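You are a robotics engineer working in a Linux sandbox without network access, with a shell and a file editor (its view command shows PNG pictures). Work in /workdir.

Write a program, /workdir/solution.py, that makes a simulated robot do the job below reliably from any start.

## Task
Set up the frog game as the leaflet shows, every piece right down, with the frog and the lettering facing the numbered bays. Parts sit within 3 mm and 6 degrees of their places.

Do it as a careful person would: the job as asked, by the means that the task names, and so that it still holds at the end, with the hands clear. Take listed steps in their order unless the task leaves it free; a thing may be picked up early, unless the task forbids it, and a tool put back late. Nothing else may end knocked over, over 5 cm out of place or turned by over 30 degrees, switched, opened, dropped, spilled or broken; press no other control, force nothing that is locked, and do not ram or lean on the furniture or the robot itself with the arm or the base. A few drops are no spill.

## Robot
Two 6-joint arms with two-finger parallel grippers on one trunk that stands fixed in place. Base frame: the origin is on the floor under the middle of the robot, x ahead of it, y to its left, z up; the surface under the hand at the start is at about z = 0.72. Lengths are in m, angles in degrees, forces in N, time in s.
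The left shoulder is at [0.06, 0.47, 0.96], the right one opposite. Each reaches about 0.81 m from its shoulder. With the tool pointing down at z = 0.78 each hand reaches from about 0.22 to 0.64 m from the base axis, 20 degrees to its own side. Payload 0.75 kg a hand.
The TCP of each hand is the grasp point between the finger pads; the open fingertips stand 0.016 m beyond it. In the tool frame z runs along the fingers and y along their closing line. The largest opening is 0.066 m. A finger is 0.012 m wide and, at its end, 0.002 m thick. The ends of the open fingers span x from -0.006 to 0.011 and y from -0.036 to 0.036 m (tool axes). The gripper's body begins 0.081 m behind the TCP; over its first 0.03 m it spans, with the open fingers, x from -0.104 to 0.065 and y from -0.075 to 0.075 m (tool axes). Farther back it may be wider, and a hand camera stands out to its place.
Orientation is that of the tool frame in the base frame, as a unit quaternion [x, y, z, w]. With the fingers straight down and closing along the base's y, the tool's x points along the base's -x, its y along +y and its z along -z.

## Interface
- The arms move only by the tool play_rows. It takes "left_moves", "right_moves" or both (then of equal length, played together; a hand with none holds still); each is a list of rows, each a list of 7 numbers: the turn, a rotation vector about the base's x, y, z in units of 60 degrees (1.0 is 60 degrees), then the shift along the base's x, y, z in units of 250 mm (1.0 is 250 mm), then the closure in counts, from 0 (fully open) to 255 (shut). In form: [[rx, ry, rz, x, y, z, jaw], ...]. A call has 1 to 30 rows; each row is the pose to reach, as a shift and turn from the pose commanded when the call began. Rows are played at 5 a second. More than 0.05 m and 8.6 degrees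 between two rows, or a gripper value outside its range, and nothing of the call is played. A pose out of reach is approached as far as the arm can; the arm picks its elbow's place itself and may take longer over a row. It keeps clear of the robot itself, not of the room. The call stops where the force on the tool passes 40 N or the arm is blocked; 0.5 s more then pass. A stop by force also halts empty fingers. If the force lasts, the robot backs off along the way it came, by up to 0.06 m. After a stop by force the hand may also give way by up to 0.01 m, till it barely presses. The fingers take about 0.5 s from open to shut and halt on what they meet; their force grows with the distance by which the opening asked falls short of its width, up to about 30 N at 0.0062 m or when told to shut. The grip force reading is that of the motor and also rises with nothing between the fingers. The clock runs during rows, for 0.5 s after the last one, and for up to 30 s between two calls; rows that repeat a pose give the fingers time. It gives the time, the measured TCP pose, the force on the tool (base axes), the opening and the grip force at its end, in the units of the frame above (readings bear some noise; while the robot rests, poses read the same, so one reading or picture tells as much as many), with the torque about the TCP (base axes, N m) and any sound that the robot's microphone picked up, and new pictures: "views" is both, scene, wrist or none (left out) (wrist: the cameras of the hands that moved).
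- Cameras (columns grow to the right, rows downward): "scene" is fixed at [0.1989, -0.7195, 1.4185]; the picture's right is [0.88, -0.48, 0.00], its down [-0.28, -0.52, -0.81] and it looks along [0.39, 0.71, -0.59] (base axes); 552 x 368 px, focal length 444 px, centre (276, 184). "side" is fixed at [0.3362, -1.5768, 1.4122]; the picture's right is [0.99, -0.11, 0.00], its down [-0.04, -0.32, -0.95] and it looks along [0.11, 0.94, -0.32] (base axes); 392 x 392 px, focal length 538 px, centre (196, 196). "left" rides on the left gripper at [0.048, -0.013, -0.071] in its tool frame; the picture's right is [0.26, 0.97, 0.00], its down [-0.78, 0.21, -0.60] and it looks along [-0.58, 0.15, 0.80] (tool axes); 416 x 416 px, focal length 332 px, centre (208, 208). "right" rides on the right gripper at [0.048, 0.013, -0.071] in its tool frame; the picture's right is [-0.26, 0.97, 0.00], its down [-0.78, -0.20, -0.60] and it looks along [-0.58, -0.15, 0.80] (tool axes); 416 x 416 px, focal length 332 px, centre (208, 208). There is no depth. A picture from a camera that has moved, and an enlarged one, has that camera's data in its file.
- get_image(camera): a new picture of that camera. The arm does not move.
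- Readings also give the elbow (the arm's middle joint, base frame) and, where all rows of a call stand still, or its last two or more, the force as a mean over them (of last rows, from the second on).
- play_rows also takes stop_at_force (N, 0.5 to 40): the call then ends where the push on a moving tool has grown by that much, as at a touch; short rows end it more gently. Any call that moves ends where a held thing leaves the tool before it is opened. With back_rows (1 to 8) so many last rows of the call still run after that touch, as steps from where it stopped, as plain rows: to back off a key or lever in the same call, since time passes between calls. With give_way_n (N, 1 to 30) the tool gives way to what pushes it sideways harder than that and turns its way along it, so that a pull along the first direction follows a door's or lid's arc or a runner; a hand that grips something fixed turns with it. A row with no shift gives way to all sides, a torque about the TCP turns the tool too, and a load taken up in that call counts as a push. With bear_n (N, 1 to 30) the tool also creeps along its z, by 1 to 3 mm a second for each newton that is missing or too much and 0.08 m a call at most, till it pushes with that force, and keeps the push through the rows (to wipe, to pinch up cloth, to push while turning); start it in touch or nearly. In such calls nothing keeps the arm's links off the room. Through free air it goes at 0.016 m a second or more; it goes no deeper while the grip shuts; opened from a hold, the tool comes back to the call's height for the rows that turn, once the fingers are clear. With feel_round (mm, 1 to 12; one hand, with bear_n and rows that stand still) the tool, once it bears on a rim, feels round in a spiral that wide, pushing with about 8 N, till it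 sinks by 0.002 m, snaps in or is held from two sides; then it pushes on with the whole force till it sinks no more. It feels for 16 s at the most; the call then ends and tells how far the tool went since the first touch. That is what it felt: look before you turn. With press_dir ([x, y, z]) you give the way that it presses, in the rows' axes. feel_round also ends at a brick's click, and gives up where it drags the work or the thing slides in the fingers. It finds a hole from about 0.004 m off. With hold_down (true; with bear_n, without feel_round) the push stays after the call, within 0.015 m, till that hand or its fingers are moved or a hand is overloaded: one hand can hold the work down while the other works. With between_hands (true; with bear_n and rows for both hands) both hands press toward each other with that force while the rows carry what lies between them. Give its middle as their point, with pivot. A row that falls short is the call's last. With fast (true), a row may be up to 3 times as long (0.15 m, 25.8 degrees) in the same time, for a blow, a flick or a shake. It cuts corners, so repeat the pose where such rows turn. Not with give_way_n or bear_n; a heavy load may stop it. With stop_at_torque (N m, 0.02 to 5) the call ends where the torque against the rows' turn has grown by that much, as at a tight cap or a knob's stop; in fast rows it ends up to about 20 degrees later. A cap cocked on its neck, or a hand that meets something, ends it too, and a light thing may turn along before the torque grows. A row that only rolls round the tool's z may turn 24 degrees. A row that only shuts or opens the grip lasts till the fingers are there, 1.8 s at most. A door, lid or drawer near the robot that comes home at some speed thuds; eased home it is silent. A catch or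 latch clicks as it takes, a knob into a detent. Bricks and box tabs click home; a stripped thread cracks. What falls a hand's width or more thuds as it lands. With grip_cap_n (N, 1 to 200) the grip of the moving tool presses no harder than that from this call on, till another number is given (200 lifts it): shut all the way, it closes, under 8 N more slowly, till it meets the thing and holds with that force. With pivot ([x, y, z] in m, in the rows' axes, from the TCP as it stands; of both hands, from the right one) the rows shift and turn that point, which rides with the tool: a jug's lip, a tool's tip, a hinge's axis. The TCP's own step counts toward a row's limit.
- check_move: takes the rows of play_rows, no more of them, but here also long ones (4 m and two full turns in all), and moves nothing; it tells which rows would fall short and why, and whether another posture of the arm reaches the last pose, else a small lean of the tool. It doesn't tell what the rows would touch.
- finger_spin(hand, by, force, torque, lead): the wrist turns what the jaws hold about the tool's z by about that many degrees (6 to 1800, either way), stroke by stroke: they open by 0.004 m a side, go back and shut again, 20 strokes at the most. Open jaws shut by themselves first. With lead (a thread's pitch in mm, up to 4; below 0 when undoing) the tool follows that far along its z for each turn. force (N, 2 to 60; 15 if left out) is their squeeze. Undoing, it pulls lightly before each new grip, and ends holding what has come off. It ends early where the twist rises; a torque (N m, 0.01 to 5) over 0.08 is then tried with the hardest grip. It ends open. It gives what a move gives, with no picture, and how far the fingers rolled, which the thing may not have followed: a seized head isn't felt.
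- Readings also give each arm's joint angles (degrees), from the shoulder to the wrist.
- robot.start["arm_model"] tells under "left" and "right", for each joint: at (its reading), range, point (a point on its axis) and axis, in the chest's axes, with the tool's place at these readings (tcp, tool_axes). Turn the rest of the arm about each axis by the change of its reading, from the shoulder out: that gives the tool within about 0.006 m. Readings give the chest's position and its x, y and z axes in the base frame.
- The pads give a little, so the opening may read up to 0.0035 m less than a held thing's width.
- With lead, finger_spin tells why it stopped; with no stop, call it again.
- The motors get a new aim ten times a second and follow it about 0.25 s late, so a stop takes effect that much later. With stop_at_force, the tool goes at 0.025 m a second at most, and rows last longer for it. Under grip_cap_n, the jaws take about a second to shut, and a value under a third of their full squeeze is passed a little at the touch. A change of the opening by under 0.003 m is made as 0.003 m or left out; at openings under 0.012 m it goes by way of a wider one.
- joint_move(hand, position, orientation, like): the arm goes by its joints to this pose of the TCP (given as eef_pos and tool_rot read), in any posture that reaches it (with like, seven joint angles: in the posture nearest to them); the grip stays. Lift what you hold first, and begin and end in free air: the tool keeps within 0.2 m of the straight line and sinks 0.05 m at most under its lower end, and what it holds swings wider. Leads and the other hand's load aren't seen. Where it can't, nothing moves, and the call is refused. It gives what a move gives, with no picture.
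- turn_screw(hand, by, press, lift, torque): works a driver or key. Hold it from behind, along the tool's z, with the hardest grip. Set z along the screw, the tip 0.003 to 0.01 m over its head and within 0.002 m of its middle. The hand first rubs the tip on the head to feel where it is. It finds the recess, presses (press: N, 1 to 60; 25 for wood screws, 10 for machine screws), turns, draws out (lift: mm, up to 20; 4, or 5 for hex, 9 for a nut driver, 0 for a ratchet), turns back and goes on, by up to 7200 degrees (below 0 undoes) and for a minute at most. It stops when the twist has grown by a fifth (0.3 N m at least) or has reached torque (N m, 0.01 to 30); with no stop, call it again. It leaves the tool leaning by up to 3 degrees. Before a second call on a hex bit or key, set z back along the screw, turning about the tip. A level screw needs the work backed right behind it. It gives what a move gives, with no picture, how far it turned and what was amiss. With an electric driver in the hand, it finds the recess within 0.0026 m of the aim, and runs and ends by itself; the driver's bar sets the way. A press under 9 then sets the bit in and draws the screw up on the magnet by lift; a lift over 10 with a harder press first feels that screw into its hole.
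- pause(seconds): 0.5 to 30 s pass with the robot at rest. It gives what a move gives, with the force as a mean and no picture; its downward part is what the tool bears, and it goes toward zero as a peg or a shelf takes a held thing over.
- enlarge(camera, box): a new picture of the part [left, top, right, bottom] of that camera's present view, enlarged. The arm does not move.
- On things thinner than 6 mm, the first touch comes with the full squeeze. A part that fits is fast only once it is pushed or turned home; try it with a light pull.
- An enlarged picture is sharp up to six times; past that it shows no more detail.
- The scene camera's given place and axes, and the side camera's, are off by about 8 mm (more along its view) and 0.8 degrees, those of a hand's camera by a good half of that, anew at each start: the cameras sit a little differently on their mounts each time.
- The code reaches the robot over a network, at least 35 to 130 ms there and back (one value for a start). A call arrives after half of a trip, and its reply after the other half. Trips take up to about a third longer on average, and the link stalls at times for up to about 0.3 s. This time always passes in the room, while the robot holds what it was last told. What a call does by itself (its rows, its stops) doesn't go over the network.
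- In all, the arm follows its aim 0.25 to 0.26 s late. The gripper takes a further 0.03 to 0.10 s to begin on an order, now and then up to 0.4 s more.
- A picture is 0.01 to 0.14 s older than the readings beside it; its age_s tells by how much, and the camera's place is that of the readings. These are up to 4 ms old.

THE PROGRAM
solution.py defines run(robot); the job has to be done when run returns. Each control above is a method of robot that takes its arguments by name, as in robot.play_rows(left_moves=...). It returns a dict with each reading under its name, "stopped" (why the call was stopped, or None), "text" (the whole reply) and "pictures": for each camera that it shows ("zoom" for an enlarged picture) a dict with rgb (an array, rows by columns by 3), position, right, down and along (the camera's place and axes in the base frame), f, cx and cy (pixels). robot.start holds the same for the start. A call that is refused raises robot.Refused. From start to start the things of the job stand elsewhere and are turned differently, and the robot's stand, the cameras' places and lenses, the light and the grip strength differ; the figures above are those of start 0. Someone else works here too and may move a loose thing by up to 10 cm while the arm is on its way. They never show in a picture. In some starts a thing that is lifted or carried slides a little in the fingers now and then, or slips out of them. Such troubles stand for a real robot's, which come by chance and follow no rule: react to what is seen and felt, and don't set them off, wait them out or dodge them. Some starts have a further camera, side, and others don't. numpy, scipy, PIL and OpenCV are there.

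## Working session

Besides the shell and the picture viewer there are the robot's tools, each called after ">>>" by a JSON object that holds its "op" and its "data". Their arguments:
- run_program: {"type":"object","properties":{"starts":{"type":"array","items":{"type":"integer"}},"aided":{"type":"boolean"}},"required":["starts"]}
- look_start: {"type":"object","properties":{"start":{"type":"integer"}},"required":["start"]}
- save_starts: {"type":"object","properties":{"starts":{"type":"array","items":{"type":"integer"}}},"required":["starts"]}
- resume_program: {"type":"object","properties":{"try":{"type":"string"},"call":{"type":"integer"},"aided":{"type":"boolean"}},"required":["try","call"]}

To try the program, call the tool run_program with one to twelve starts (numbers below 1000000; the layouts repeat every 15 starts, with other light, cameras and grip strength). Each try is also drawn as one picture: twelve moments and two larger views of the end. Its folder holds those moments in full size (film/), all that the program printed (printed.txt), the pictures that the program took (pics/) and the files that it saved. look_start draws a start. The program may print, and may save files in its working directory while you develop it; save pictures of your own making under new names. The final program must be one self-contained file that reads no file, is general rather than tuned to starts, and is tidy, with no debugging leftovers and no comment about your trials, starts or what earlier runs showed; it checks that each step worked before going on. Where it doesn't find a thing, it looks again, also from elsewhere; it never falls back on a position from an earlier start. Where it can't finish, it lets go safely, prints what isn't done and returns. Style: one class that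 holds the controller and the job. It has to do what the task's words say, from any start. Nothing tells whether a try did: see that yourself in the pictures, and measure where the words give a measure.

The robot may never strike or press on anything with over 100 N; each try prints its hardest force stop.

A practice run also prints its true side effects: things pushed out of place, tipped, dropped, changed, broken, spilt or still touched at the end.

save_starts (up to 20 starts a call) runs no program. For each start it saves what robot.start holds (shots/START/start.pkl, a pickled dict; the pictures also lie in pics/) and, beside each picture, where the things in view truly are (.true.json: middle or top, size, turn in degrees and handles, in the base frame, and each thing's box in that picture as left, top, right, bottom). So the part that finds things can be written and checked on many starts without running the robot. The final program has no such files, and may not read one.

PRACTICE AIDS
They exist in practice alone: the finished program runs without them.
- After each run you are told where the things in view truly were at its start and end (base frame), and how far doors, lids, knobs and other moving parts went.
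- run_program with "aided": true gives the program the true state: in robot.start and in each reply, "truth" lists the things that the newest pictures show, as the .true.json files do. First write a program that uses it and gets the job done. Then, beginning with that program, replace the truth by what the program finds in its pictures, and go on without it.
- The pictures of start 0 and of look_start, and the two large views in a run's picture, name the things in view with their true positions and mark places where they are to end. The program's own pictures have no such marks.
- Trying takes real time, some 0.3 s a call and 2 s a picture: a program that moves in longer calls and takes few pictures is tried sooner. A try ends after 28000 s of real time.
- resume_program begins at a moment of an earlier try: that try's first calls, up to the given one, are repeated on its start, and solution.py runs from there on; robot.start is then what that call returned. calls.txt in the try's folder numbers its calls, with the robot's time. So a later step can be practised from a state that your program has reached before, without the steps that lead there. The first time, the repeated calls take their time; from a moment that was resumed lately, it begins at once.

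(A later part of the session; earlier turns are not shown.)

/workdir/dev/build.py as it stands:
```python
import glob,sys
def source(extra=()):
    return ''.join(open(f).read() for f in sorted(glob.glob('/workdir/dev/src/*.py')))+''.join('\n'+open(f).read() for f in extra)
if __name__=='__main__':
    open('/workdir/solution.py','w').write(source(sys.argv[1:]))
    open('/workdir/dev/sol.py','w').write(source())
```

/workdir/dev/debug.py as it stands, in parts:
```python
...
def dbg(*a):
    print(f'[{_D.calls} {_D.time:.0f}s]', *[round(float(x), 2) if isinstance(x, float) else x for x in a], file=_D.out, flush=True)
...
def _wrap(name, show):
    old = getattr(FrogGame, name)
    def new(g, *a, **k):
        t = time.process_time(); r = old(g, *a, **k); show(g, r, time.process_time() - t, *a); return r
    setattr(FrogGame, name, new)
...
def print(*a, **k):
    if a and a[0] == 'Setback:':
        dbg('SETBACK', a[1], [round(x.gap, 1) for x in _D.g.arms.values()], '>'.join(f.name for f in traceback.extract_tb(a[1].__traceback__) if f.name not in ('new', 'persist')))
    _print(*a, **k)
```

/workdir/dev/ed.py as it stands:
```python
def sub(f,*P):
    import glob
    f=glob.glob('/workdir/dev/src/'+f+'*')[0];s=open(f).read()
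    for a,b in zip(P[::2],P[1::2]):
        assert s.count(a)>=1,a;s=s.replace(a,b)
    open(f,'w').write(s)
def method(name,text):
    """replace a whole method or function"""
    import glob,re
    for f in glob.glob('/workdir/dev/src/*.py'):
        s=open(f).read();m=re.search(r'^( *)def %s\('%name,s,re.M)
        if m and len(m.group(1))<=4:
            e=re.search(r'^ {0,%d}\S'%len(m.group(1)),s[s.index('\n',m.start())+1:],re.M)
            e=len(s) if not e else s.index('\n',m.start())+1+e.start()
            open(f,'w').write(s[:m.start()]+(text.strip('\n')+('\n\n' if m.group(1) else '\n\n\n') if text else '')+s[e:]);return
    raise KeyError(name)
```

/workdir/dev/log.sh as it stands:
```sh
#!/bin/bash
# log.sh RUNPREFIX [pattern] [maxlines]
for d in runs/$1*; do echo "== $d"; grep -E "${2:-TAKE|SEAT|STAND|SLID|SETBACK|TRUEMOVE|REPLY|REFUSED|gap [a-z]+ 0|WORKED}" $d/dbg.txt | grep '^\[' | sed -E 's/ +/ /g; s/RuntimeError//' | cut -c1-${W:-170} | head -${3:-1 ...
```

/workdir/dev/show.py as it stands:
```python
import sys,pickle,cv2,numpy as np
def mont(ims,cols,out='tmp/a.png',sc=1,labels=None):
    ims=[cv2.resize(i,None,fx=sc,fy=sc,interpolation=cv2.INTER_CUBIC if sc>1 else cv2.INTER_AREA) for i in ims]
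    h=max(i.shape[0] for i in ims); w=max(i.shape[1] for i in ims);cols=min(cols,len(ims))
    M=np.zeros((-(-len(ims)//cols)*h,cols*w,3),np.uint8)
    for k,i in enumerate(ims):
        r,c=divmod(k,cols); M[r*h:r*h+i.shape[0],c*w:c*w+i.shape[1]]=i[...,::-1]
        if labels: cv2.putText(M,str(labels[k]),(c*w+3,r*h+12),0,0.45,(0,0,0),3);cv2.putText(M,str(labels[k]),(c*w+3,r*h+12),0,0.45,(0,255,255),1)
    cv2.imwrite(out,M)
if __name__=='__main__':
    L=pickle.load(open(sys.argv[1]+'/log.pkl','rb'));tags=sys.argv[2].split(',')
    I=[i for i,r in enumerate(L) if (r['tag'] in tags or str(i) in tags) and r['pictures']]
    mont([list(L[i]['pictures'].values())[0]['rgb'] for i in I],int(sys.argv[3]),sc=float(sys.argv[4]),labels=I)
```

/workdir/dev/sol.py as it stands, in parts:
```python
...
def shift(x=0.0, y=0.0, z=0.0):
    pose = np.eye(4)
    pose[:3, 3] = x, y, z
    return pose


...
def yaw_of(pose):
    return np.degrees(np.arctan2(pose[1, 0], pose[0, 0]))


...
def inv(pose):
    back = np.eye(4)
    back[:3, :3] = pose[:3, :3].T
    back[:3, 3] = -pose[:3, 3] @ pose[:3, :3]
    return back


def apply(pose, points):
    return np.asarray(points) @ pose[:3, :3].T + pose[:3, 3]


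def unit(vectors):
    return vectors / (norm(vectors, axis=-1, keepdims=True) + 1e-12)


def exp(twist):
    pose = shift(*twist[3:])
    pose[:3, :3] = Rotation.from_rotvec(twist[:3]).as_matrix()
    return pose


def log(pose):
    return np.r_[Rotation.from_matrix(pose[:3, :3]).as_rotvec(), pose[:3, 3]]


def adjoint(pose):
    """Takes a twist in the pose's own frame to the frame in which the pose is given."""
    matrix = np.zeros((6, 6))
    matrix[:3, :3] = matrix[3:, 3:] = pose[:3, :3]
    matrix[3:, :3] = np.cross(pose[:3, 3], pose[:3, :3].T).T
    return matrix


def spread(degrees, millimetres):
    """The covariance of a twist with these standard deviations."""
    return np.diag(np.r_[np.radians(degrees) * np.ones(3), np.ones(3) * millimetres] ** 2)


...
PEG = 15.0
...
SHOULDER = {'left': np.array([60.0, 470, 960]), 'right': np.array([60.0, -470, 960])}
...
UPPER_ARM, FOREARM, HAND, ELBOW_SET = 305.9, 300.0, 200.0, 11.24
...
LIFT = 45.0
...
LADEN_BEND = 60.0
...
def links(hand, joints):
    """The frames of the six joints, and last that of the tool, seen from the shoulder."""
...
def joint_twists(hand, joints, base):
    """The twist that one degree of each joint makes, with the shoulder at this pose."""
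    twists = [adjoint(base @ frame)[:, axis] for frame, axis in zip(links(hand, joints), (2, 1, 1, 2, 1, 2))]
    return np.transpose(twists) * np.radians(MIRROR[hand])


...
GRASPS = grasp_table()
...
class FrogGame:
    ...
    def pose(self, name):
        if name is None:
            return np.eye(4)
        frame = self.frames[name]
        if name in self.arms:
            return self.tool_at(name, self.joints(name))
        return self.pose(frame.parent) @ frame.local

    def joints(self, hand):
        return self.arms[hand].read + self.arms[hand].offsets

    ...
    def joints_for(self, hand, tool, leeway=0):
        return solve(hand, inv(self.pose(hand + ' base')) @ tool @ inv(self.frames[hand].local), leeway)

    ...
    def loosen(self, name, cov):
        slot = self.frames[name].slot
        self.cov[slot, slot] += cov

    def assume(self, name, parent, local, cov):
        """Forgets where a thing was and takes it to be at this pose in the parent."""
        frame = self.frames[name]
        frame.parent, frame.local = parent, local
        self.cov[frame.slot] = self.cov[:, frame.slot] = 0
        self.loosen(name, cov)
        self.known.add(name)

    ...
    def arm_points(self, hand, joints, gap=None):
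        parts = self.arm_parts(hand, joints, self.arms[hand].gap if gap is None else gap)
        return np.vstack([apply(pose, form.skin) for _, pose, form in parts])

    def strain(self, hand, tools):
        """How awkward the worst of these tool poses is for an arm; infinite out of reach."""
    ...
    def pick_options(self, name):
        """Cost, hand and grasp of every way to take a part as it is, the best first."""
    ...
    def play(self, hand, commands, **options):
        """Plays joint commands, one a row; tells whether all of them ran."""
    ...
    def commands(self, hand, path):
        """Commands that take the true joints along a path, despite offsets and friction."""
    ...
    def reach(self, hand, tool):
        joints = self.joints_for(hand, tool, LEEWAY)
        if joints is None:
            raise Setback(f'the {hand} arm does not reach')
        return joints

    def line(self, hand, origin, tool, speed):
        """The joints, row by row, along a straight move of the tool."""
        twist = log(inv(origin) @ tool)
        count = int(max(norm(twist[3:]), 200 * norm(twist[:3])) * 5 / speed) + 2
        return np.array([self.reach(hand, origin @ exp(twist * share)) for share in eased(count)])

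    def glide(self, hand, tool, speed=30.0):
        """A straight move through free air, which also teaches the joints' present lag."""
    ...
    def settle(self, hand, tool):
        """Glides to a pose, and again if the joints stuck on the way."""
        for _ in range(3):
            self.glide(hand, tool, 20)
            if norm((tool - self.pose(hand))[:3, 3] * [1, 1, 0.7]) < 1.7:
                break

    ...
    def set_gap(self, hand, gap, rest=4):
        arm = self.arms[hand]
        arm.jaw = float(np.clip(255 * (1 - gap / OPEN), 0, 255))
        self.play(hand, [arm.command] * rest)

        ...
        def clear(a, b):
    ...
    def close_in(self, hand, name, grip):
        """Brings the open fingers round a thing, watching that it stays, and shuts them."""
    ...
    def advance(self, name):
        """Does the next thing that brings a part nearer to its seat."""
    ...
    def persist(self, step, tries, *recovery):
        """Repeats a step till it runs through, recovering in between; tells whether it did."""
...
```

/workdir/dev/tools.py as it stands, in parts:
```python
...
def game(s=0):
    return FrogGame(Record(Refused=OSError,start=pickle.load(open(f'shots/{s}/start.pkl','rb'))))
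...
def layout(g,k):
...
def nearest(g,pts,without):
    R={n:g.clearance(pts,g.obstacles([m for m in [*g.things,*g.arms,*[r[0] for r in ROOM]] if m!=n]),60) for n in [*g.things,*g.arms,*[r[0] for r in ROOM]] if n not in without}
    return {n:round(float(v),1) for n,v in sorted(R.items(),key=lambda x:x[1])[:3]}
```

```bash
cd /workdir; W=200 dev/log.sh 026 'TAKE|STAND|SETBACK|REPLY|gap [a-z]+ 0|settle|obs.*frog' 16
```

```text
== runs/026_start150
[32 92s] obs #12 right frog True 0.81/91.0 0.81/91.0 0.84/92.0 0.84/92.0 0.81/91.0 0.84/91.0 [ 0.1 -0.1 0.5 0.3 -0.1 -0.8] err [-3.3 -4.9 -0.2] yaw -0.5 tilt 0 0.0s
[36 103s] obs #14 right frog True 0.89/119.0 [-0. -0.1 0.3 -0.3 0.9 1.2] err [-3.6 -4.2 0.5] yaw -0.1 tilt 0 0.0s
[45 127s] settle left [ 0.25 -0.28 0.77] [0.3 0.21 0.05] [46. 46. 72. 0. 62. 42.]
[46 128s] gap left 0 38.0
[54 150s] obs #18 right frog True 0.89/115.0 [ 0. -0.1 -0.2 0.8 0.1 0.5] err [-3.2 -4.5 0.6] yaw -0.3 tilt 0 0.0s
[54 150s] TAKE right frog w 15 cost 8.5 z [ 0.77 0.54 -0.34] (774.6,-268.7,735.4 y11.7)
[57 159s] obs #19 right frog True 0.90/74.0 [-0.1 -0.1 -0.3 -0.2 -1.1 -0.5] err [-3.1 -4.7 0.4] yaw -0.4 tilt 0 0.0s
[59 162s] obs #20 right frog True 0.90/76.0 [-0. -0.1 -0. -0.1 -0. -0.2] err [-3.2 -4.6 0.4] yaw -0.4 tilt 0 0.0s
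[60 166s] settle right [-0.49 -0.33 -0.9 ] [ 0.38 -0.2 -0.2 ] [ 6. 66. 54. 105. 28. -66.]
[61 167s] gap right 0 14.9
[62 169s] REPLY play_rows stopped in row 8 (right hand): the force on the tool passed its limit at 40 N (the readings are from after the stop); the commanded pose is now the measured one {'stopped in 
[62 169s] SETBACK the right arm was stopped [55.1, 14.9] frog>advance>fetch>take>sweep>follow
[64 173s] REPLY play_rows stopped in row 6 (right hand): the force on the tool passed its limit at 40 N (the readings are from after the stop); the commanded pose is now the measured one {'stopped in 
[64 173s] SETBACK the right arm was stopped [55.1, 14.9] back_off>glide>follow
[68 179s] STAND right frog (277.6,-276.6,735.0 y79.0)
[70 182s] REPLY play_rows stopped in row 3 (right hand): the force on the tool passed its limit at 40 N (the readings are from after the stop); the commanded pose is now the measured one {'stopped in 
== runs/026_start153
[36 112s] obs #13 right frog True 0.75/92.0 0.75/91.0 0.74/92.0 0.76/92.0 0.75/91.0 0.75/92.0 0.72/92.0 [-0. -0.1 -0.7 -2.8 2.9 -1.7] err [ 5.7 -5.9 -1.2] yaw 0.4 tilt 0 0.1s
[40 121s] obs #15 right frog True 0.87/112.0 [-0.3 -0.2 -0.5 3.1 -2.6 2.2] err [ 2.3 -5.6 1.7] yaw -0.1 tilt 0 0.0s
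[47 141s] settle left [ 0.13 -0.31 0.88] [ 0.01 -0.07 -0.04] [ 50. 58. 50. -13. 63. 54.]
[48 143s] gap left 0 38.1
[56 166s] obs #19 right frog True 0.89/110.0 [-0. 0.1 -0.4 -0.6 -0.2 -0.3] err [ 2.5 -6.1 1.3] yaw -0.3 tilt 0 0.0s
[56 166s] TAKE right frog w 15 cost 5.0 z [ 0.9 -0.05 -0.44] (751.3,-290.3,736.1 y-151.3)
[60 179s] obs #20 right frog True 0.82/97.2 [-0.1 -0.2 -0.1 -0.5 0.6 -0.4] err [ 3. -6. 1.2] yaw -0.3 tilt 0 0.0s
[62 181s] obs #21 right frog True 0.84/98.0 [-0.1 -0.1 -0. -0.1 0.3 -0.3] err [ 3.1 -6. 1.2] yaw -0.3 tilt 0 0.0s
[63 185s] settle right [-0.37 1.09 -0.58] [-0.07 -0.32 0.33] [ 23. 59. 64. -101. 24. -120.]
[64 187s] gap right 0 14.3
[66 194s] STAND right frog (292.2,-473.1,735.0 y121.5)
[70 206s] obs #22 left frog True 0.88/77.8 [ 1.7 0.7 -2.7 0.5 1. 1.2] err [-0.1 -3. 1. ] yaw -2.4 tilt 1 0.0s
[78 225s] obs #23 right frog True 0.85/107.0 [-0.1 0.2 3.2 -1.5 -6.7 0.4] err [-1.9 -4.7 0.2] yaw -0.5 tilt 0 0.1s
[78 225s] TAKE right frog w 41 cost 0.64 z [-0.28 -0.19 -0.94] (295.2,-472.1,735.0 y124.5)
[81 232s] obs #24 right frog True 0.82/95.0 [ 0.1 -0.1 0. -0.9 -0.4 -0.7] err [-1.9 -5.2 0.2] yaw -0.5 tilt 0 0.0s
[83 235s] obs #25 right frog True 0.82/91.0 [ 0.1 -0.1 -0.2 -0.1 -0.1 -0.1] err [-1.9 -5.3 0.2] yaw -0.6 tilt 0 0.0s
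== runs/026_start160
[33 96s] obs #12 right frog True 0.82/100.0 0.84/100.0 0.84/100.0 0.82/100.0 0.83/100.0 0.82/100.0 [ 0.1 0. -0.4 -4.6 -2.9 0.9] err [4.4 0.1 1.2] yaw -1.5 tilt 0 0.0s
[35 103s] obs #13 right frog True 0.84/114.0 [ 0. 0.1 1.3 1.1 -0.5 -1.3] err [5.9 0.4 0.1] yaw -0.3 tilt 0 0.0s
[43 126s] settle left [-0.45 -0.2 0.17] [-0.01 0.24 0.17] [ 39. 53. 58. -12. 57. -134.]
[44 128s] gap left 0 39.4
[52 149s] obs #17 right frog True 0.88/116.0 [ 0. 0.2 0.3 -0.8 -0.2 0.5] err [5.6 0.2 0.6] yaw -0.2 tilt 0 0.0s
[52 149s] TAKE right frog w 15 cost 5.0 z [ 0.42 0.8 -0.44] (583.6,-87.7,735.4 y30.8)
[55 157s] obs #18 right frog True 0.87/73.0 [-0.1 -0.2 -0.1 0.2 -0.5 0.7] err [5.5 0. 0.7] yaw -0.2 tilt 0 0.0s
[57 160s] obs #19 right frog True 0.88/73.0 [-0.2 -0.1 -0.1 -0.1 -0.1 0.2] err [5.3 0. 0.7] yaw -0.3 tilt 0 0.0s
[58 164s] settle right [ 1.33 -0.07 0.26] [0.42 0.18 0.09] [ 23. 52. 81. 105. 36. -74.]
[59 166s] gap right 0 14.9
[61 173s] STAND right frog (322.4,-454.4,735.0 y-141.9)
[66 194s] obs #20 left frog True 0.88/64.6 [ 0.5 -0.2 0.4 -0.3 -0.7 1. ] err [ 7. -0.1 1.5] yaw -0.2 tilt 0 0.0s
[74 212s] obs #21 right frog True 0.88/118.0 [ 0.1 0.2 -0.4 -2.5 0.2 0.5] err [ 5.6 -1.1 0.2] yaw 0.7 tilt 0 0.1s
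[74 212s] TAKE right frog w 41 cost 0.16 z [-0.11 0.14 -0.98] (323.2,-453.8,735.0 y-142.3)
[78 224s] obs #22 right frog True 0.89/69.0 [ 0.1 0.1 -0.5 0.1 0.1 -0.3] err [ 5.5 -1.1 0.2] yaw 0.4 tilt 0 0.0s
[80 227s] obs #23 right frog True 0.89/69.0 [ 0. 0.2 -0.2 0.1 0.1 -0.2] err [ 5.5 -1.1 0.2] yaw 0.4 tilt 0 0.0s
== runs/026_start161
[35 100s] obs #13 right frog True 0.92/94.0 0.92/94.0 0.92/94.0 0.93/94.0 0.91/94.0 0.92/94.0 [ -0. 0. -19.7 1.2 -0.7 0.4] err [-6.2 -8.2 0.6] yaw 0.1 tilt 0 0.0s
[37 105s] obs #14 right frog True 0.89/121.0 [ 0. -0.3 -0.7 2.7 1. 0. ] err [-6.8 -9.9 1.1] yaw -0.5 tilt 0 0.0s
[44 125s] settle left [ 0.32 0.17 -1.03] [-0.26 0.13 0.1 ] [ 55. 52. 60. 0. 68. -37.]
[45 127s] gap left 0 33.0
[53 147s] obs #18 right frog True 0.90/107.0 [-0.1 -0.1 0.1 -1.1 -1.9 -0.2] err [-7.2 -9.1 1.3] yaw -0.5 tilt 0 0.0s
[53 147s] TAKE right frog w 15 cost 5.0 z [ 0.77 -0. -0.64] (764.1,-270.7,736.1 y-116.5)
[56 156s] obs #19 right frog True 0.89/75.0 [ 0.3 0. -0.4 -0.3 0.9 1. ] err [-6.9 -8.8 1.4] yaw -0.6 tilt 0 0.0s
[58 159s] obs #20 right frog True 0.86/75.0 [ 0.1 -0. -0.2 0.2 0.2 -0. ] err [-6.9 -8.8 1.3] yaw -0.7 tilt 0 0.0s
[59 162s] settle right [-0.27 0.23 -1.08] [ 0.07 -0.02 -0.01] [ 23. 59. 56. -48. 24. -12.]
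[60 164s] gap right 0 14.8
[61 166s] REPLY play_rows stopped in row 8 (right hand): the force on the tool passed its limit at 40 N (the readings are from after the stop); the commanded pose is now the measured one {'stopped in 
[61 166s] SETBACK the right arm was stopped [50.8, 14.8] frog>advance>fetch>take>sweep>follow
[63 169s] REPLY play_rows stopped in row 5 (right hand): the force on the tool passed its limit at 40 N (the readings are from after the stop); the commanded pose is now the measured one {'stopped in 
[63 169s] SETBACK the right arm was stopped [50.8, 14.8] back_off>glide>follow
[67 175s] STAND right frog (311.2,-450.5,735.0 y50.3)
[69 179s] REPLY play_rows stopped in row 4 (right hand): the force on the tool passed its limit at 40 N (the readings are from after the stop); the commanded pose is now the measured one {'stopped in 
```

```bash
cd /workdir && for s in 150 161; do grep -E "REPLY|glide right" runs/026_start$s/dbg.txt | sed -E 's/REPLY.*\}/STOP/' | tail -6; done; sed -n '61,64p' runs/026_start150/calls.txt | cut -c1-900; ls runs/026_start150
```

```text
[58 162s] glide right [ 0.27 -0.93 -1.79] [-14.5  -0.9   5.6]
[60 166s] glide right [-0.49 -0.33 -0.9 ] [-14.7  -1.9   5.6]
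[62 169s] STOP [1.3, -1.2, 0.9] [-1.5, -0.3, -1.2]
[64 173s] STOP [1.3, -1.2, 0.6] [3.4, 0.2, -2.0]
[70 182s] STOP [-4.2, 7.4, -2.8] [-12.6, -2.0, 3.2]
[57 159s] glide right [-0.65  0.42 -1.36] [-13.9  -6.7   4.5]
[59 162s] glide right [-0.27  0.23 -1.08] [-9.9 -6.   4.6]
[61 166s] STOP [1.9, -4.5, 1.5] [-3.7, -2.3, -0.7]
[63 169s] STOP [1.6, -3.6, -0.4] [-1.9, -2.4, -0.7]
[69 179s] STOP [3.1, -9.4, 3.1] [2.4, 1.2, -1.2]
61 167.3 s play_rows
62 169.4 s play_rows
63 171.0 s play_rows
64 172.8 s play_rows
calls.txt
dbg.txt
film
film.png
pics
printed.txt
solution.py
states.pkl
views.pkl
```

```bash
cd /workdir && cat > dev/x5.py <<'E'
RESUME=('026_start150',59,'views')
def experiment(g):
    h='right';a=g.arms[h];grip=a.grip;L=[]
    old=g.take_readings
    def tr(r):
        old(r);a.moment=np.array(r[h+'_moment']);return r
    g.take_readings=tr
    g.settle(h,g.pose('frog')@grip.tool);g.set_gap(h,0,5)
    def step(d,n):
        for _ in range(n):
            ok=g.play(h,[a.command+np.array(d,float)/2,a.command+np.array(d,float)]+[a.command+np.array(d,float)]*2)
            L.append((ok,a.command.copy(),a.read.copy(),a.force.copy(),a.moment.copy()))
    step([0]*6,1)
    step([0,0,-.5,0,0,0],8)
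    step([0,-.5,0,0,0,0],14)
    step([0,-1,-.1,0,0,0],6)
    step([0,.4,0,0,0,0],10)
    step([0,0,.4,0,0,0],10)
    step([0,-.3,0,0,0,0],8)
    pickle.dump(L,open('L.pkl','wb'))
E
python3 dev/build.py dev/debug.py dev/x5.py
```

```text
(no output)
```

>>> {"op": "resume_program", "data": {"try": "026_start150", "call": 59, "aided": true}}

```text
start 150: the program ran to its end; ended at 246 s after 59 calls; force stops 2, the hardest at 40 N; side effects: frog frog is still touched; picture: runs/027_start150/film.png
truly, at the start (base frame, m): frog game case middle [0.503, 0.09, 0.751], turned 3.0 degrees; back board middle [0.582, 0.418, 0.795], turned -75.0 degrees; side board middle [0.529, 0.404, 0.778], turned -75.0 degrees; side board middle [0.476, 0.389, 0.778], turned -75.0 degrees; brass hoop middle [0.443, -0.202, 0.763], turned -108.0 degrees; mill post middle [0.527, -0.203, 0.758], turned -108.0 degrees; brass hoop middle [0.416, -0.288, 0.763], turned -108.0 degrees; mill post middle [0.512, -0.25, 0.758], turned -108.0 degrees; mill wheel middle [0.53, -0.09, 0.735], turned -174.0 degrees; iron frog middle [0.779, -0.27, 0.765], turned 12.0 degrees; fittings block middle [0.472, -0.259, 0.731], turned -108.0 degrees; board rack middle [0.529, 0.404, 0.731], turned -75.0 degrees
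truly, at the end (base frame, m): frog game case middle [0.371, 0.025, 0.751], turned 12.0 degrees; back board middle [0.582, 0.418, 0.795], turned -75.0 degrees; side board middle [0.529, 0.404, 0.778], turned -75.0 degrees; side board middle [0.476, 0.389, 0.778], turned -75.0 degrees; brass hoop middle [0.443, -0.202, 0.763], turned -108.0 degrees; mill post middle [0.527, -0.203, 0.758], turned -108.0 degrees; brass hoop middle [0.416, -0.288, 0.763], turned -108.0 degrees; mill post middle [0.512, -0.25, 0.758], turned -108.0 degrees; mill wheel middle [0.53, -0.09, 0.735], turned -174.0 degrees; iron frog middle [0.783, -0.274, 0.765], turned 14.0 degrees; fittings block middle [0.472, -0.259, 0.731], turned -108.0 degrees; leaflet middle [0.818, 0.082, 0.853], turned -74.0 degrees
calls 118 pics 0 cpu 1
```

```bash
cd /workdir && cat > tmp/t.py <<'E'
import sys;sys.path.insert(0,'dev')
from tools import *
L=pickle.load(open('runs/027_start150/L.pkl','rb'))
for i,(ok,c,r,F,M) in enumerate(L[:42]):
    tool=links('right',r)[-1][:3,3];J=joint_twists('right',r,shift(*-tool))*57.3
    tau=M@J[:3]+F@J[3:]/1000
    print(i,int(ok),r[1:3].round(1),(c-r)[1:5].round(2),F,tau[1:5].round(2))
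E
python3 tmp/t.py | sed -E 's/ +/ /g'
```

```text
0 1 [66.1 54. ] [-0.45 -0.51 1.32 -0.02] [-14. -2.4 7.1] [-3.1 -0.03 -0.04 1.41]
1 1 [66.3 53.7] [-0.68 -0.65 1.13 -0.03] [-15.4 -1.6 6.3] [-2.23 0.67 -0.16 1.24]
2 1 [66.5 53.4] [-0.89 -0.83 0.83 -0.12] [-15.3 -1.5 6.4] [-2.36 0.56 -0.35 1.31]
3 1 [66.6 52.8] [-0.93 -0.8 0.42 0.07] [-10.4 -2.7 3.6] [-1.21 0.55 -0.37 0.85]
4 1 [66.7 52.5] [-1.05 -0.95 0.93 0.06] [-16.7 -2.5 4.9] [-1.2 1.34 -0.31 1.16]
5 1 [66.8 51.7] [-1.21 -0.72 1.03 0.09] [-6.2 -0.7 0.4] [ 0.61 1.13 -0.4 0.3 ]
6 1 [66.8 51.2] [-1.19 -0.71 1.62 0.08] [-16.6 -1.4 4.5] [-1.07 1.34 -0.34 1.34]
7 1 [66.8 51. ] [-1.21 -1. 0.92 0.29] [-15.1 -1.8 4.4] [-1.15 1.13 -0.45 0.86]
8 1 [66.9 50.4] [-1.24 -0.92 1.03 0.29] [-9.1 -1.2 0.7] [ 0.7 1.49 -0.5 0.49]
9 1 [66.9 50.3] [-1.75 -0.79 1.42 0.3 ] [-4.6 -1. -1.2] [ 1.48 1.42 -0.48 0.13]
10 1 [66.8 50.1] [-2.23 -0.6 1.5 0.34] [-5.8 -0.4 -3.3] [ 3.22 2.6 -0.53 -0.04]
11 1 [66.9 50.1] [-2.74 -0.55 1.41 0.32] [ 2.1 -0.1 -8.1] [ 5.79 3.23 -0.55 -1.01]
12 1 [66.7 50.2] [-3.12 -0.63 1.33 0.28] [ 14.9 1.7 -13.9] [ 8.42 3.3 -0.51 -2.03]
13 1 [66.7 50.2] [-3.55 -0.64 0.63 0.25] [ 11.6 1.5 -14.2] [ 9.11 4.11 -0.88 -2.09]
14 1 [66.6 50.1] [-3.99 -0.59 0.62 0.28] [ 18.4 2.3 -18.7] [11.61 4.82 -0.91 -2.75]
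15 1 [66.6 50.1] [-4.45 -0.57 0.52 0.32] [ 29.7 3.3 -24. ] [14.15 5.05 -0.94 -3.76]
16 0 [66.6 50.1] [0. 0. 0. 0.] [ 3.1 0.5 -3.2] [ 1.89 0.73 -0.17 -0.13]
17 1 [66.6 50.1] [-0.56 0.05 0.69 0.05] [-0.9 0.5 -3.8] [ 2.98 1.9 -0.36 -0.32]
18 1 [66.6 50.1] [-1.04 -0.01 0.18 0.06] [ 9.4 1.5 -9.2] [ 5.63 2.27 -0.39 -1.29]
19 1 [66.5 50.3] [-1.47 -0.12 0.3 -0.02] [ 2.5 -0.5 -7.6] [ 5.42 2.99 -0.63 -1.24]
20 1 [66.5 50.2] [-1.93 -0.05 0.39 0.04] [ 8.8 1.4 -11. ] [ 7.13 3.26 -0.75 -1.58]
21 1 [66.4 50.2] [-2.34 -0.1 -0.2 -0.02] [ 7.7 0.5 -14.6] [ 9.79 4.93 -0.86 -1.58]
22 1 [66.3 50.2] [-2.76 -0.03 0.81 0.08] [ 7.2 1.2 -13.8] [ 9.4 4.79 -1.06 -1.74]
23 1 [66.3 50. ] [-3.71 -0.01 0.3 0.01] [ 16.1 1.1 -21. ] [13.54 6.2 -1.17 -2.56]
24 1 [66.2 49.5] [-4.67 0.44 0.99 0.11] [ 19.6 2.7 -26.4] [17.39 8.2 -1.38 -3.41]
25 0 [66.2 49.7] [0. 0. 0. 0.] [ 5.4 0. -4.8] [ 2.87 1.08 -0.16 -0.49]
26 1 [66.2 49.7] [-0.98 -0.03 0.79 0.03] [-7.8 -0.6 -3.6] [ 3.68 3.12 -0.58 -0.07]
27 1 [66.1 49.3] [-1.88 0.21 1.02 0.26] [ 9.6 0.5 -12.1] [ 7.92 3.67 -0.81 -1.67]
28 1 [66. 49.] [-2.81 0.42 0.7 0.31] [ 5.6 1.2 -14.9] [10.5 5.67 -0.99 -1.65]
29 1 [66. 48.9] [-2.37 0.49 0.4 0.19] [ 9.5 1.5 -12.4] [ 8.29 3.94 -0.67 -1.82]
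30 1 [66. 48.9] [-1.93 0.5 0.6 0.21] [ 6.8 0.8 -10.1] [ 6.8 3.33 -0.54 -1.34]
31 1 [65.9 48.9] [-1.5 0.53 0.49 0.22] [10.8 2.5 -9.2] [ 5.77 2.28 -0.55 -1.37]
32 1 [65.9 48.9] [-1.09 0.52 0.9 0.21] [ 7.6 0.6 -7.2] [ 4.53 1.87 -0.41 -0.97]
33 1 [65.9 49.1] [-0.68 0.37 0.31 0.18] [ 4.6 0.6 -5.7] [ 3.8 1.79 -0.31 -0.79]
34 1 [65.9 49.1] [-0.29 0.34 0.39 0.22] [-2.6 -0.1 -2. ] [ 1.85 1.43 -0.23 -0.2 ]
35 1 [66. 49.1] [0.07 0.3 0.4 0.12] [ 0. 1.4 -0.8] [ 0.7 0.45 -0.12 -0.18]
36 1 [66.1 49.2] [ 0.3 0.18 -0.5 -0. ] [-0.8 0.5 1.1] [-0.59 -0.21 -0.21 -0.11]
37 1 [66.6 49.3] [ 0.19 0.16 0.31 -0.05] [-7.6 -0.9 3.6] [-1.71 -0.14 -0.22 0.64]
38 1 [66.9 49.5] [ 0.34 -0.08 0.4 -0. ] [-7.7 0.2 2.4] [-0.73 0.47 -0.13 0.7 ]
39 1 [66.8 49.8] [ 0.39 -0.01 -0.58 -0.17] [ 0.6 -0.5 0.2] [-0.09 -0.07 -0.18 -0.4 ]
40 1 [67. 50.1] [ 0.28 0.14 0.31 -0.01] [-0.1 -0.2 1. ] [-0.64 -0.33 -0.12 0. ]
41 1 [67. 50.7] [ 0.21 -0.06 -0.61 -0.07] [ 3.4 0.1 -1.9] [ 0.93 0.15 -0.27 -0.25]
```

```bash
cd /workdir && cat > tmp/e.py <<'E'
import sys;sys.path.insert(0,'dev')
from ed import *
method('take','''
    def draw_in(self, hand):
        """Drags a heavy part along the table till the elbow is bent enough to lift it.

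        Under that load, the friction of a stretched arm would read as a collision."""
        start = self.pose(hand)
        bend = LADEN_BEND + 10 * norm(start[:2, 2])
        inward = unit(SHOULDER[hand] - apply(start, [0, 0, -HAND]))[:2]
        for _ in range(4):
            if self.joints(hand)[2] > bend:
                break
            ways = (shift(*inward * far, 3) @ start for far in range(5, 200, 5))
            tool = next(tool for tool in ways if self.reach(hand, tool)[2] > bend + 4)
            self.play(hand, self.commands(hand, self.line(hand, self.pose(hand), tool, 15)))

    def take(self, hand, name, grip):
        """Grips a part and lifts it clear."""
        root = self.root(name)
        self.close_in(hand, name, grip)
        # The pads square the part up; along them it stays as it stood.
        askew = log(inv(self.pose(hand)) @ self.pose(name) @ grip.tool) * [0, 1, 0, 1, 0, 1]
        into = adjoint(grip.tool)
        cov = into @ spread(4 if grip.rough else 1.5, (1, 0.6, 1)) @ into.T
        if root == 'frog':
            self.draw_in(hand)
        self.loosen(root, spread((0, 0, 1), (2, 2, 0)))
        self.assume(name, hand, exp(askew) @ inv(grip.tool), cov)
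        self.glide(hand, shift(z=PEG + 3) @ self.pose(hand), 8)
        self.glide(hand, shift(z=LIFT - PEG) @ self.pose(hand))
        self.arms[hand].engaged = False
''')
E
python3 tmp/e.py; cat >> dev/debug.py <<'E'
_wrap('draw_in', lambda g, r, t, h: dbg('DRAWN', g.joints(h).round(), g.arms[h].force))
E
cat > dev/x4.py <<'E'
def experiment(g):
    def frog():
        for _ in range(8):
            if 'frog' not in g.done: g.advance('frog')
    g.persist(g.survey,2) and g.persist(frog,3,g.take_stock)
E
python3 dev/build.py dev/debug.py dev/x4.py
```

```text
(no output)
```

>>> {"op": "run_program", "data": {"starts": [150,161,165,102], "aided": true}}

```text
start 150: the program ran to its end; ended at 299 s after 112 calls; force stops 0; side effects: none; picture: runs/028_start150/film.png
truly, at the start (base frame, m): frog game case middle [0.503, 0.09, 0.751], turned 3.0 degrees; back board middle [0.582, 0.418, 0.795], turned -75.0 degrees; side board middle [0.529, 0.404, 0.778], turned -75.0 degrees; side board middle [0.476, 0.389, 0.778], turned -75.0 degrees; brass hoop middle [0.443, -0.202, 0.763], turned -108.0 degrees; mill post middle [0.527, -0.203, 0.758], turned -108.0 degrees; brass hoop middle [0.416, -0.288, 0.763], turned -108.0 degrees; mill post middle [0.512, -0.25, 0.758], turned -108.0 degrees; mill wheel middle [0.53, -0.09, 0.735], turned -174.0 degrees; iron frog middle [0.779, -0.27, 0.765], turned 12.0 degrees; fittings block middle [0.472, -0.259, 0.731], turned -108.0 degrees; board rack middle [0.529, 0.404, 0.731], turned -75.0 degrees
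truly, at the end (base frame, m): frog game case middle [0.348, 0.017, 0.751], turned 9.0 degrees; back board middle [0.582, 0.418, 0.795], turned -75.0 degrees; side board middle [0.529, 0.404, 0.778], turned -75.0 degrees; side board middle [0.476, 0.389, 0.778], turned -75.0 degrees; brass hoop middle [0.443, -0.202, 0.763], turned -108.0 degrees; mill post middle [0.527, -0.203, 0.758], turned -108.0 degrees; brass hoop middle [0.416, -0.288, 0.763], turned -108.0 degrees; mill post middle [0.512, -0.25, 0.758], turned -108.0 degrees; mill wheel middle [0.53, -0.091, 0.735], turned -172.0 degrees; iron frog middle [0.66, -0.421, 0.744], turned -96.0 degrees; board rack middle [0.529, 0.404, 0.731], turned -75.0 degrees; fittings block middle [0.472, -0.259, 0.731], turned -108.0 degrees
Setback: the right arm was stopped
Setback: no grasp takes the frog to its seat
Setback: no grasp takes the frog to its seat
calls 112 pics 37 cpu 37

start 161: the program ran to its end; ended at 291 s after 109 calls; force stops 0; side effects: none; picture: runs/028_start161/film.png
truly, at the start (base frame, m): frog game case middle [0.478, 0.019, 0.751], turned -91.0 degrees; back board middle [0.509, 0.355, 0.795], turned -108.0 degrees; side board middle [0.456, 0.372, 0.778], turned -108.0 degrees; side board middle [0.404, 0.389, 0.778], turned -108.0 degrees; brass hoop middle [0.4, -0.213, 0.763], turned -90.0 degrees; mill post middle [0.48, -0.188, 0.758], turned -90.0 degrees; brass hoop middle [0.4, -0.303, 0.763], turned -90.0 degrees; mill post middle [0.48, -0.238, 0.758], turned -90.0 degrees; mill wheel middle [0.584, -0.241, 0.735], turned -82.0 degrees; iron frog middle [0.766, -0.259, 0.765], turned -116.0 degrees; fittings block middle [0.445, -0.258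, 0.731], turned -90.0 degrees; board rack middle [0.456, 0.372, 0.731], turned -108.0 degrees
truly, at the end (base frame, m): frog game case middle [0.358, -0.007, 0.751], turned -87.0 degrees; back board middle [0.509, 0.355, 0.795], turned -108.0 degrees; side board middle [0.456, 0.372, 0.778], turned -108.0 degrees; side board middle [0.404, 0.389, 0.778], turned -108.0 degrees; brass hoop middle [0.4, -0.213, 0.763], turned -90.0 degrees; mill post middle [0.48, -0.188, 0.758], turned -90.0 degrees; brass hoop middle [0.4, -0.303, 0.763], turned -90.0 degrees; mill post middle [0.48, -0.238, 0.758], turned -90.0 degrees; mill wheel middle [0.584, -0.241, 0.735], turned -82.0 degrees; iron frog middle [0.392, -0.005, 0.812], turned -86.0 degrees; fittings block middle [0.445, -0.258, 0.731], turned -90.0 degrees; leaflet middle [0.783, 0.021, 0.853], turned -86.0 degrees; board rack middle [0.456, 0.372, 0.731], turned -108.0 degrees
calls 109 pics 32 cpu 18

start 165: the program ran to its end; ended at 342 s after 128 calls; force stops 0; side effects: none; picture: runs/028_start165/film.png
truly, at the start (base frame, m): frog game case middle [0.503, 0.09, 0.751], turned 3.0 degrees; back board middle [0.582, 0.418, 0.795], turned -75.0 degrees; side board middle [0.529, 0.404, 0.778], turned -75.0 degrees; side board middle [0.476, 0.389, 0.778], turned -75.0 degrees; brass hoop middle [0.443, -0.202, 0.763], turned -108.0 degrees; mill post middle [0.527, -0.203, 0.758], turned -108.0 degrees; brass hoop middle [0.416, -0.288, 0.763], turned -108.0 degrees; mill post middle [0.512, -0.25, 0.758], turned -108.0 degrees; mill wheel middle [0.53, -0.09, 0.735], turned -174.0 degrees; iron frog middle [0.779, -0.27, 0.765], turned 12.0 degrees; fittings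 block middle [0.472, -0.259, 0.731], turned -108.0 degrees
truly, at the end (base frame, m): frog game case middle [0.374, 0.01, 0.751], turned 24.0 degrees; back board middle [0.582, 0.418, 0.795], turned -75.0 degrees; side board middle [0.529, 0.404, 0.778], turned -75.0 degrees; side board middle [0.476, 0.389, 0.778], turned -75.0 degrees; brass hoop middle [0.443, -0.202, 0.763], turned -108.0 degrees; mill post middle [0.527, -0.203, 0.758], turned -108.0 degrees; brass hoop middle [0.416, -0.288, 0.763], turned -108.0 degrees; mill post middle [0.512, -0.25, 0.758], turned -108.0 degrees; mill wheel middle [0.53, -0.09, 0.735], turned -174.0 degrees; iron frog middle [0.361, 0.041, 0.812], turned 23.0 degrees; board rack middle [0.529, 0.404, 0.731], turned -75.0 degrees; fittings block middle [0.472, -0.259, 0.731], turned -108.0 degrees; leaflet middle [0.818, 0.082, 0.853], turned -74.0 degrees
Setback: the case is not where it was
calls 128 pics 40 cpu 22

start 102: the program ran to its end; ended at 212 s after 81 calls; force stops 0; side effects: none; picture: runs/028_start102/film.png
truly, at the start (base frame, m): frog game case middle [0.38, 0.058, 0.751], turned -99.0 degrees; back board middle [0.574, 0.37, 0.795], turned -109.0 degrees; side board middle [0.522, 0.387, 0.778], turned -109.0 degrees; side board middle [0.469, 0.405, 0.778], turned -109.0 degrees; brass hoop middle [0.579, -0.245, 0.763], turned -82.0 degrees; mill post middle [0.655, -0.209, 0.758], turned -82.0 degrees; brass hoop middle [0.591, -0.334, 0.763], turned -82.0 degrees; mill post middle [0.662, -0.259, 0.758], turned -82.0 degrees; mill wheel middle [0.458, -0.198, 0.735], turned -78.0 degrees; iron frog middle [0.319, -0.173, 0.765], turned 168.0 degrees;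 fittings block middle [0.63, -0.283, 0.731], turned -82.0 degrees; board rack middle [0.522, 0.387, 0.731], turned -109.0 degrees
truly, at the end (base frame, m): frog game case middle [0.327, 0.041, 0.751], turned -88.0 degrees; back board middle [0.574, 0.37, 0.795], turned -109.0 degrees; side board middle [0.522, 0.387, 0.778], turned -109.0 degrees; side board middle [0.469, 0.405, 0.778], turned -109.0 degrees; brass hoop middle [0.579, -0.245, 0.763], turned -82.0 degrees; mill post middle [0.655, -0.209, 0.758], turned -82.0 degrees; brass hoop middle [0.591, -0.334, 0.763], turned -82.0 degrees; mill post middle [0.662, -0.259, 0.758], turned -82.0 degrees; mill wheel middle [0.458, -0.198, 0.735], turned -78.0 degrees; iron frog middle [0.361, 0.042, 0.812], turned -89.0 degrees; board rack middle [0.522, 0.387, 0.731], turned -109.0 degrees
calls 81 pics 28 cpu 13
```

```bash
cd /workdir && for d in runs/028_*; do echo $d; grep -A9 -m1 DRAWN $d/dbg.txt | sed -E 's/REPLY.*\}/STOP/; s/ +/ /g' | cut -c1-150|head -6; done
```

```text
runs/028_start102
[57 156s] DRAWN [ 55. 43. 85. -12. 79. -18.] [-0.2 1.3 5.5]
[58 160s] glide right [-2.83 -3.69 0.85] [ 4. 5.9 -11.3]
[59 163s] glide right [1. 1.25 2.47] [ 1.9 3.9 -11.4]
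[59 163s] ADVANCE frog
[59 163s] SEAT right frog case (362.5,45.7,782.0 y-87.6)
[63 177s] obs #21 left case True 0.95/260.0 [ 0. 0. -0.1 0.1 -0.3 0.2] err [-4.6 3. 0. ] yaw 0.3 tilt 0 0.1s
runs/028_start150
[61 170s] DRAWN [ 6. 57. 75. 123. 32. -87.] [ 17.4 1.3 -11.8]
[62 174s] glide right [-0.34 1.37 3.58] [ 15.2 1.6 -15.6]
[63 177s] glide right [-0.01 0.41 2.32] [ 16.8 2.2 -13.8]
[63 177s] STAND right frog (542.8,-454.3,735.0 y-57.1)
[66 196s] STOP [0.6, -1.9, 0.5] [-2.0, -0.3, -0.4]
[66 196s] SETBACK the right arm was stopped [55.4, 0.0] frog>advance>fetch>stand>travel>sweep>follow
runs/028_start161
[61 165s] DRAWN [ 22. 51. 73. -66. 19. 7.] [ 15.4 7.9 -10.9]
[62 169s] glide right [-1.5 -0.61 2.17] [ 13.4 6.5 -14.3]
[63 172s] glide right [4.04 1.23 7.39] [ 3.7 0.9 -12.2]
[63 172s] STAND right frog (346.1,-470.9,735.0 y161.9)
[64 178s] face left False [ 68. 40. 69. 1. 70. -20.] 0.1s
[66 184s] gap left 66.0 66.0
runs/028_start165
[81 214s] DRAWN [ 8. 59. 75. 147. 35. -107.] [15.3 1.5 -4.4]
[82 218s] glide right [-0.06 1.24 3.31] [ 13.6 2.4 -14.6]
[83 221s] glide right [ 0.22 -0.51 2.56] [ 16. 3.3 -15.5]
[83 221s] STAND right frog (617.4,-399.5,735.0 y-29.4)
[87 242s] face left False [ 64. 42. 65. 0. 71. -101.] 0.1s
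[89 247s] gap left 66.0 65.8
```

```bash
cd /workdir; grep -A22 -m1 "STAND" runs/028_start150/dbg.txt | sed -E 's/ +/ /g' | cut -c1-260 | grep -v glide | head -16; W=200 dev/log.sh 028_start165 'TRUEMOVE|SETBACK|SLID|gap [a-z]+ 0'; grep "gap right 0" runs/028_start150/dbg.txt
```

```text
[63 177s] STAND right frog (542.8,-454.3,735.0 y-57.1)
[66 196s] REPLY play_rows stopped in row 22 (right hand): the held thing left the tool; the commanded pose is now the measured one {'stopped in row 22 (right hand)': 'the held thing left the tool; the commanded pose is now the measured one'} [0.6, -1.9, 0.5] [
[66 196s] SETBACK the right arm was stopped [55.4, 0.0] frog>advance>fetch>stand>travel>sweep>follow
[69 202s] gap left 66.0 66.0
[70 202s] TRUEMOVE frog [ 779. -270. 765.] [ 660. -421. 744.] -96.0 142
[70 202s] obs #21 left case True 0.88/259.2 [-0. -0.2 0. -0.2 0. -0.3] err [-1.6 -3.5 -0. ] yaw -0.7 tilt 0 0.1s
[73 209s] gap right 66.0 66.0
[74 209s] obs #22 right frog True 0.32/97.4 0.28/98.4 0.45/89.0 0.37/108.2 0.38/83.0 0.79/82.0 0.78/86.0 0.48/90.0 0.35/107.0 0.30/70.0 0.43/58.4 0.27/65.0 0.34/68.0 0.39/99.0 0.50/93.0 0.49/94.0 0.45/95.0 0.37/85.2 0.47/87.4 0.51/80.0 0.39/70.4 0.35/78.6 0.48
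[74 209s] DISCOVER #22 right frog True err [-1.6 -6.3 -0.8] yaw 0.8 tilt 142 3.2s
[76 216s] obs #23 right frog True 0.91/95.0 [-1.3 0.1 1.3 -0.5 -1.2 -2.8] err [-3.7 -5.9 -0.2] yaw -0.3 tilt 142 0.0s
[78 220s] obs #24 right block True 0.86/260.0 [-0.2 0.2 -0.1 0.1 -0.7 -0.5] err [-3. -4.2 0.4] yaw 0.1 tilt 0 0.1s
[80 223s] obs #25 right wheel True 0.93/90.0 [ 0. -0.1 -0.2 0.9 0.6 -0.2] err [-2.2 -5. -0.1] yaw -0.6 tilt 0 0.0s
[82 226s] obs #26 left rack True 0.89/259.2 [ 0. 0.2 0.4 -0.4 0.5 -0.1] err [ 0.8 -3.9 0.5] yaw 0.1 tilt 0 0.1s
[82 226s] ADVANCE frog
[84 230s] obs #27 right frog True 0.88/100.0 [-0.2 -0.1 0.3 0.2 -0.7 -1.2] err [-4.3 -6.1 0.2] yaw -0.4 tilt 142 0.0s
[84 230s] SLIDE right case case w 35 at [ -0. -102. 3.] (365.8,19.5,782.0 y13.3) -> (343.7,21.0,782.0 y8.8)
== runs/028_start165
[36 102s] SLIDE left case case w 39 at [-76. 10. 3.] (503.3,86.5,782.0 y2.5) -> (355.9,16.1,782.0 y13.5)
[40 116s] TRUEMOVE case [503. 90. 751.] [463. 149. 751.] 2.0 0
[40 116s] SETBACK the case is not where it was [55.0, 66.0] frog>advance>fetch>bring_nearer>slide>close_in>confirm
[56 146s] SLIDE left case case w 39 at [-76. 10. 3.] (463.0,145.3,782.0 y1.8) -> (365.9,7.9,782.0 y22.3)
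[64 167s] gap left 0 37.7
[70 185s] TRUEMOVE case [463. 149. 751.] [374. 10. 751.] 24.0 0
[70 185s] SLID (373.6,7.0,782.0 y23.5)
[80 210s] gap right 0 14.9
[98 269s] TRUEMOVE frog [ 612. -404. 802.] [ 621. -397. 765.] -30.0 0
[106 287s] gap right 0 40.0
[60 166s] gap right 0 14.9
[92 257s] gap right 0 32.0
```

View /workdir/runs/028_start150/film.png

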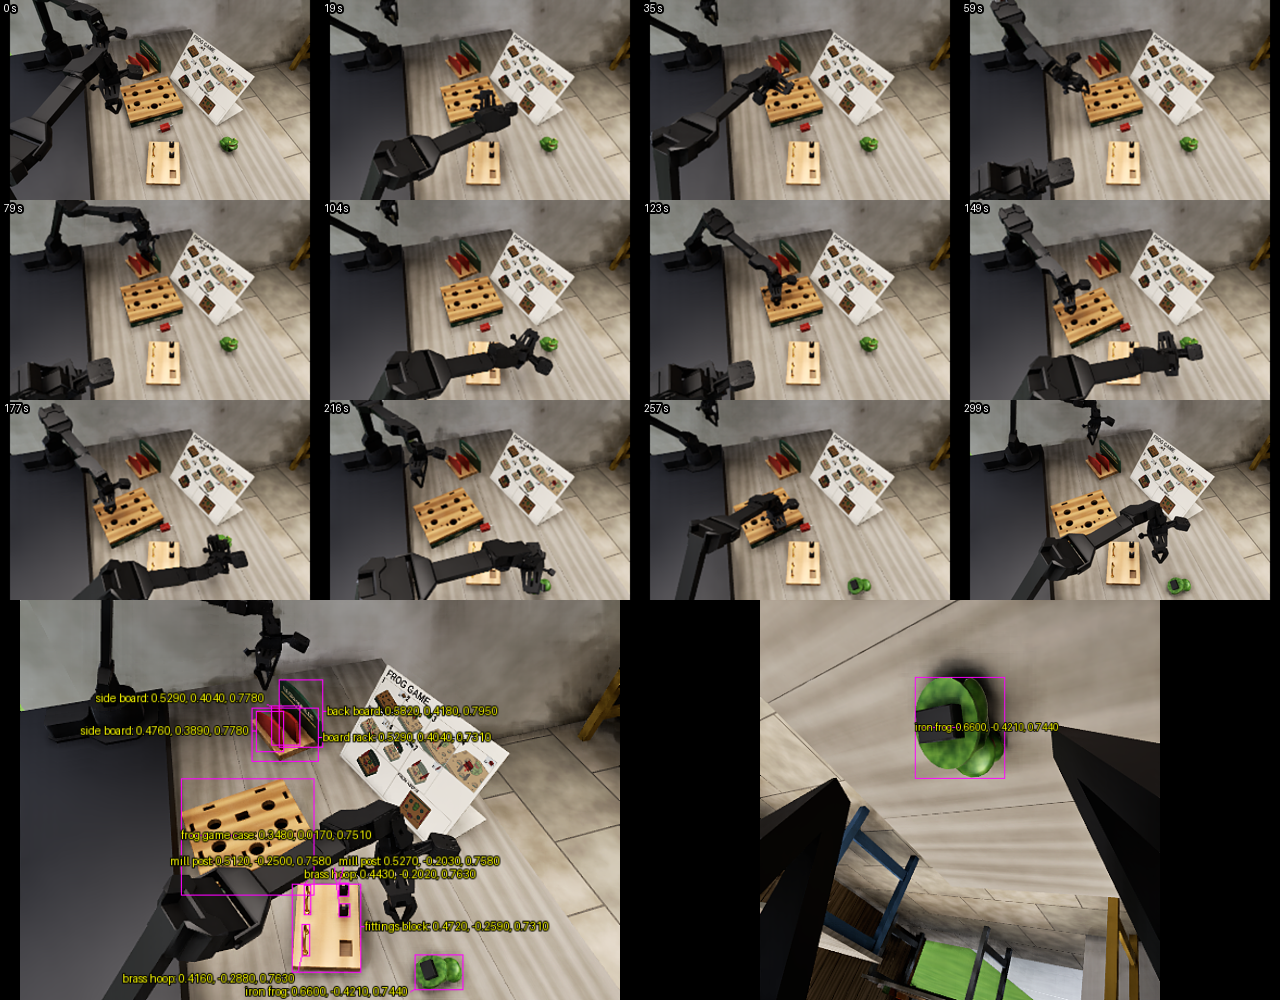

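```bash
cd /workdir && cat > tmp/t.py <<'E'
import sys;sys.path.insert(0,'dev')
from tools import *
g=game();layout(g,8);W=g.pose('wheel')
def show(tag):
    print(tag,[(h,round(c,1),gr.width) for c,h,gr in g.pick_options('wheel')[:3]])
    n=0
    for h in g.arms:
      for gr in GRASPS['wheel']:
        T=W@gr.tool;q=g.joints_for(h,T)
        if q is not None and T[2,2]<-.1 and n<9:
            n+=1;print(' ',h,gr.width,T[:3,2],q.round(),round(g.strain(h,[T,T@shift(z=-60),shift(z=45)@T]),1),nearest(g,g.arm_points(h,q,gr.opening),['wheel','left','right']))
show('start')
for k in range(15):
    layout(g,k);o=g.pick_options('wheel');print(k,g.pose('wheel')[:2,3],round(yaw_of(g.pose('wheel'))),[(h,round(c,1),gr.width) for c,h,gr in o[:1]],end='; ')
E
python3 tmp/t.py | sed 's/np.float64//g'
```

```text
start []
  left 2.3 [ 0.73  0.17 -0.66] [ 55.  62.  61. -60.  54.  -5.] 1.2 {'case': -16.3, 'table': 14.4, 'block': 60.0}
  left 2.3 [ 0.72  0.   -0.7 ] [ 53.  56.  73. -64.  39.   1.] 0.1 {'case': -10.4, 'table': 14.9, 'block': 60.0}
  left 2.3 [ 0.69 -0.17 -0.71] [ 49.  52.  81. -73.  25.   8.] 0.2 {'case': -6.7, 'table': 15.6, 'block': 60.0}
  left 2.3 [ 0.47 -0.63 -0.61] [ 37.  50.  90. 132.  17. 153.] inf {'case': -20.2, 'table': 14.0, 'block': 60.0}
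  left 2.3 [ 0.47 -0.63 -0.61] [ 37.  50.  90. 132.  17. -27.] inf {'case': -20.4, 'table': 14.0, 'back board': 58.8}
  right 2.3 [ 0.72  0.34 -0.61] [  56.   66.   55.  -66.   26. -160.] inf {'case': -20.2, 'table': 14.0, 'hoop 1': 58.2}
  right 2.3 [ 0.72  0.34 -0.61] [ 56.  66.  55. -66.  26.  20.] 2.8 {'case': -20.4, 'table': 14.0, 'block': 51.2}
0 [530. -90.] -174 [('right', (0.7), 30)]; 1 [ 702. -284.] 16 [('right', (5.2), 30)]; 2 [ 735. -305.] 77 [('right', (5.7), 2.3)]; 3 [ 673. -159.] -85 [('right', (6.7), 2.3)]; 4 [ 647. -213.] 112 []; 5 [ 677. -196.] -158 [('right', (3.8), 30)]; 6 [ 405. -141.] -91 [('right', (0.0), 30)]; 7 [ 672. -223.] 69 []; 8 [536.  57.] -104 []; 9 [ 707. -224.] -169 [('right', (4.7), 30)]; 10 [ 597. -261.] 81 [('right', (0.5), 30)]; 11 [ 584. -241.] -82 [('right', (0.7), 30)]; 12 [ 458. -198.] -78 [('right', (0.0), 30)]; 13 [ 710. -333.] 150 [('right', (4.9), 2.3)]; 14 [ 559. -203.] -158 [('right', (0.2), 30)]; 
```

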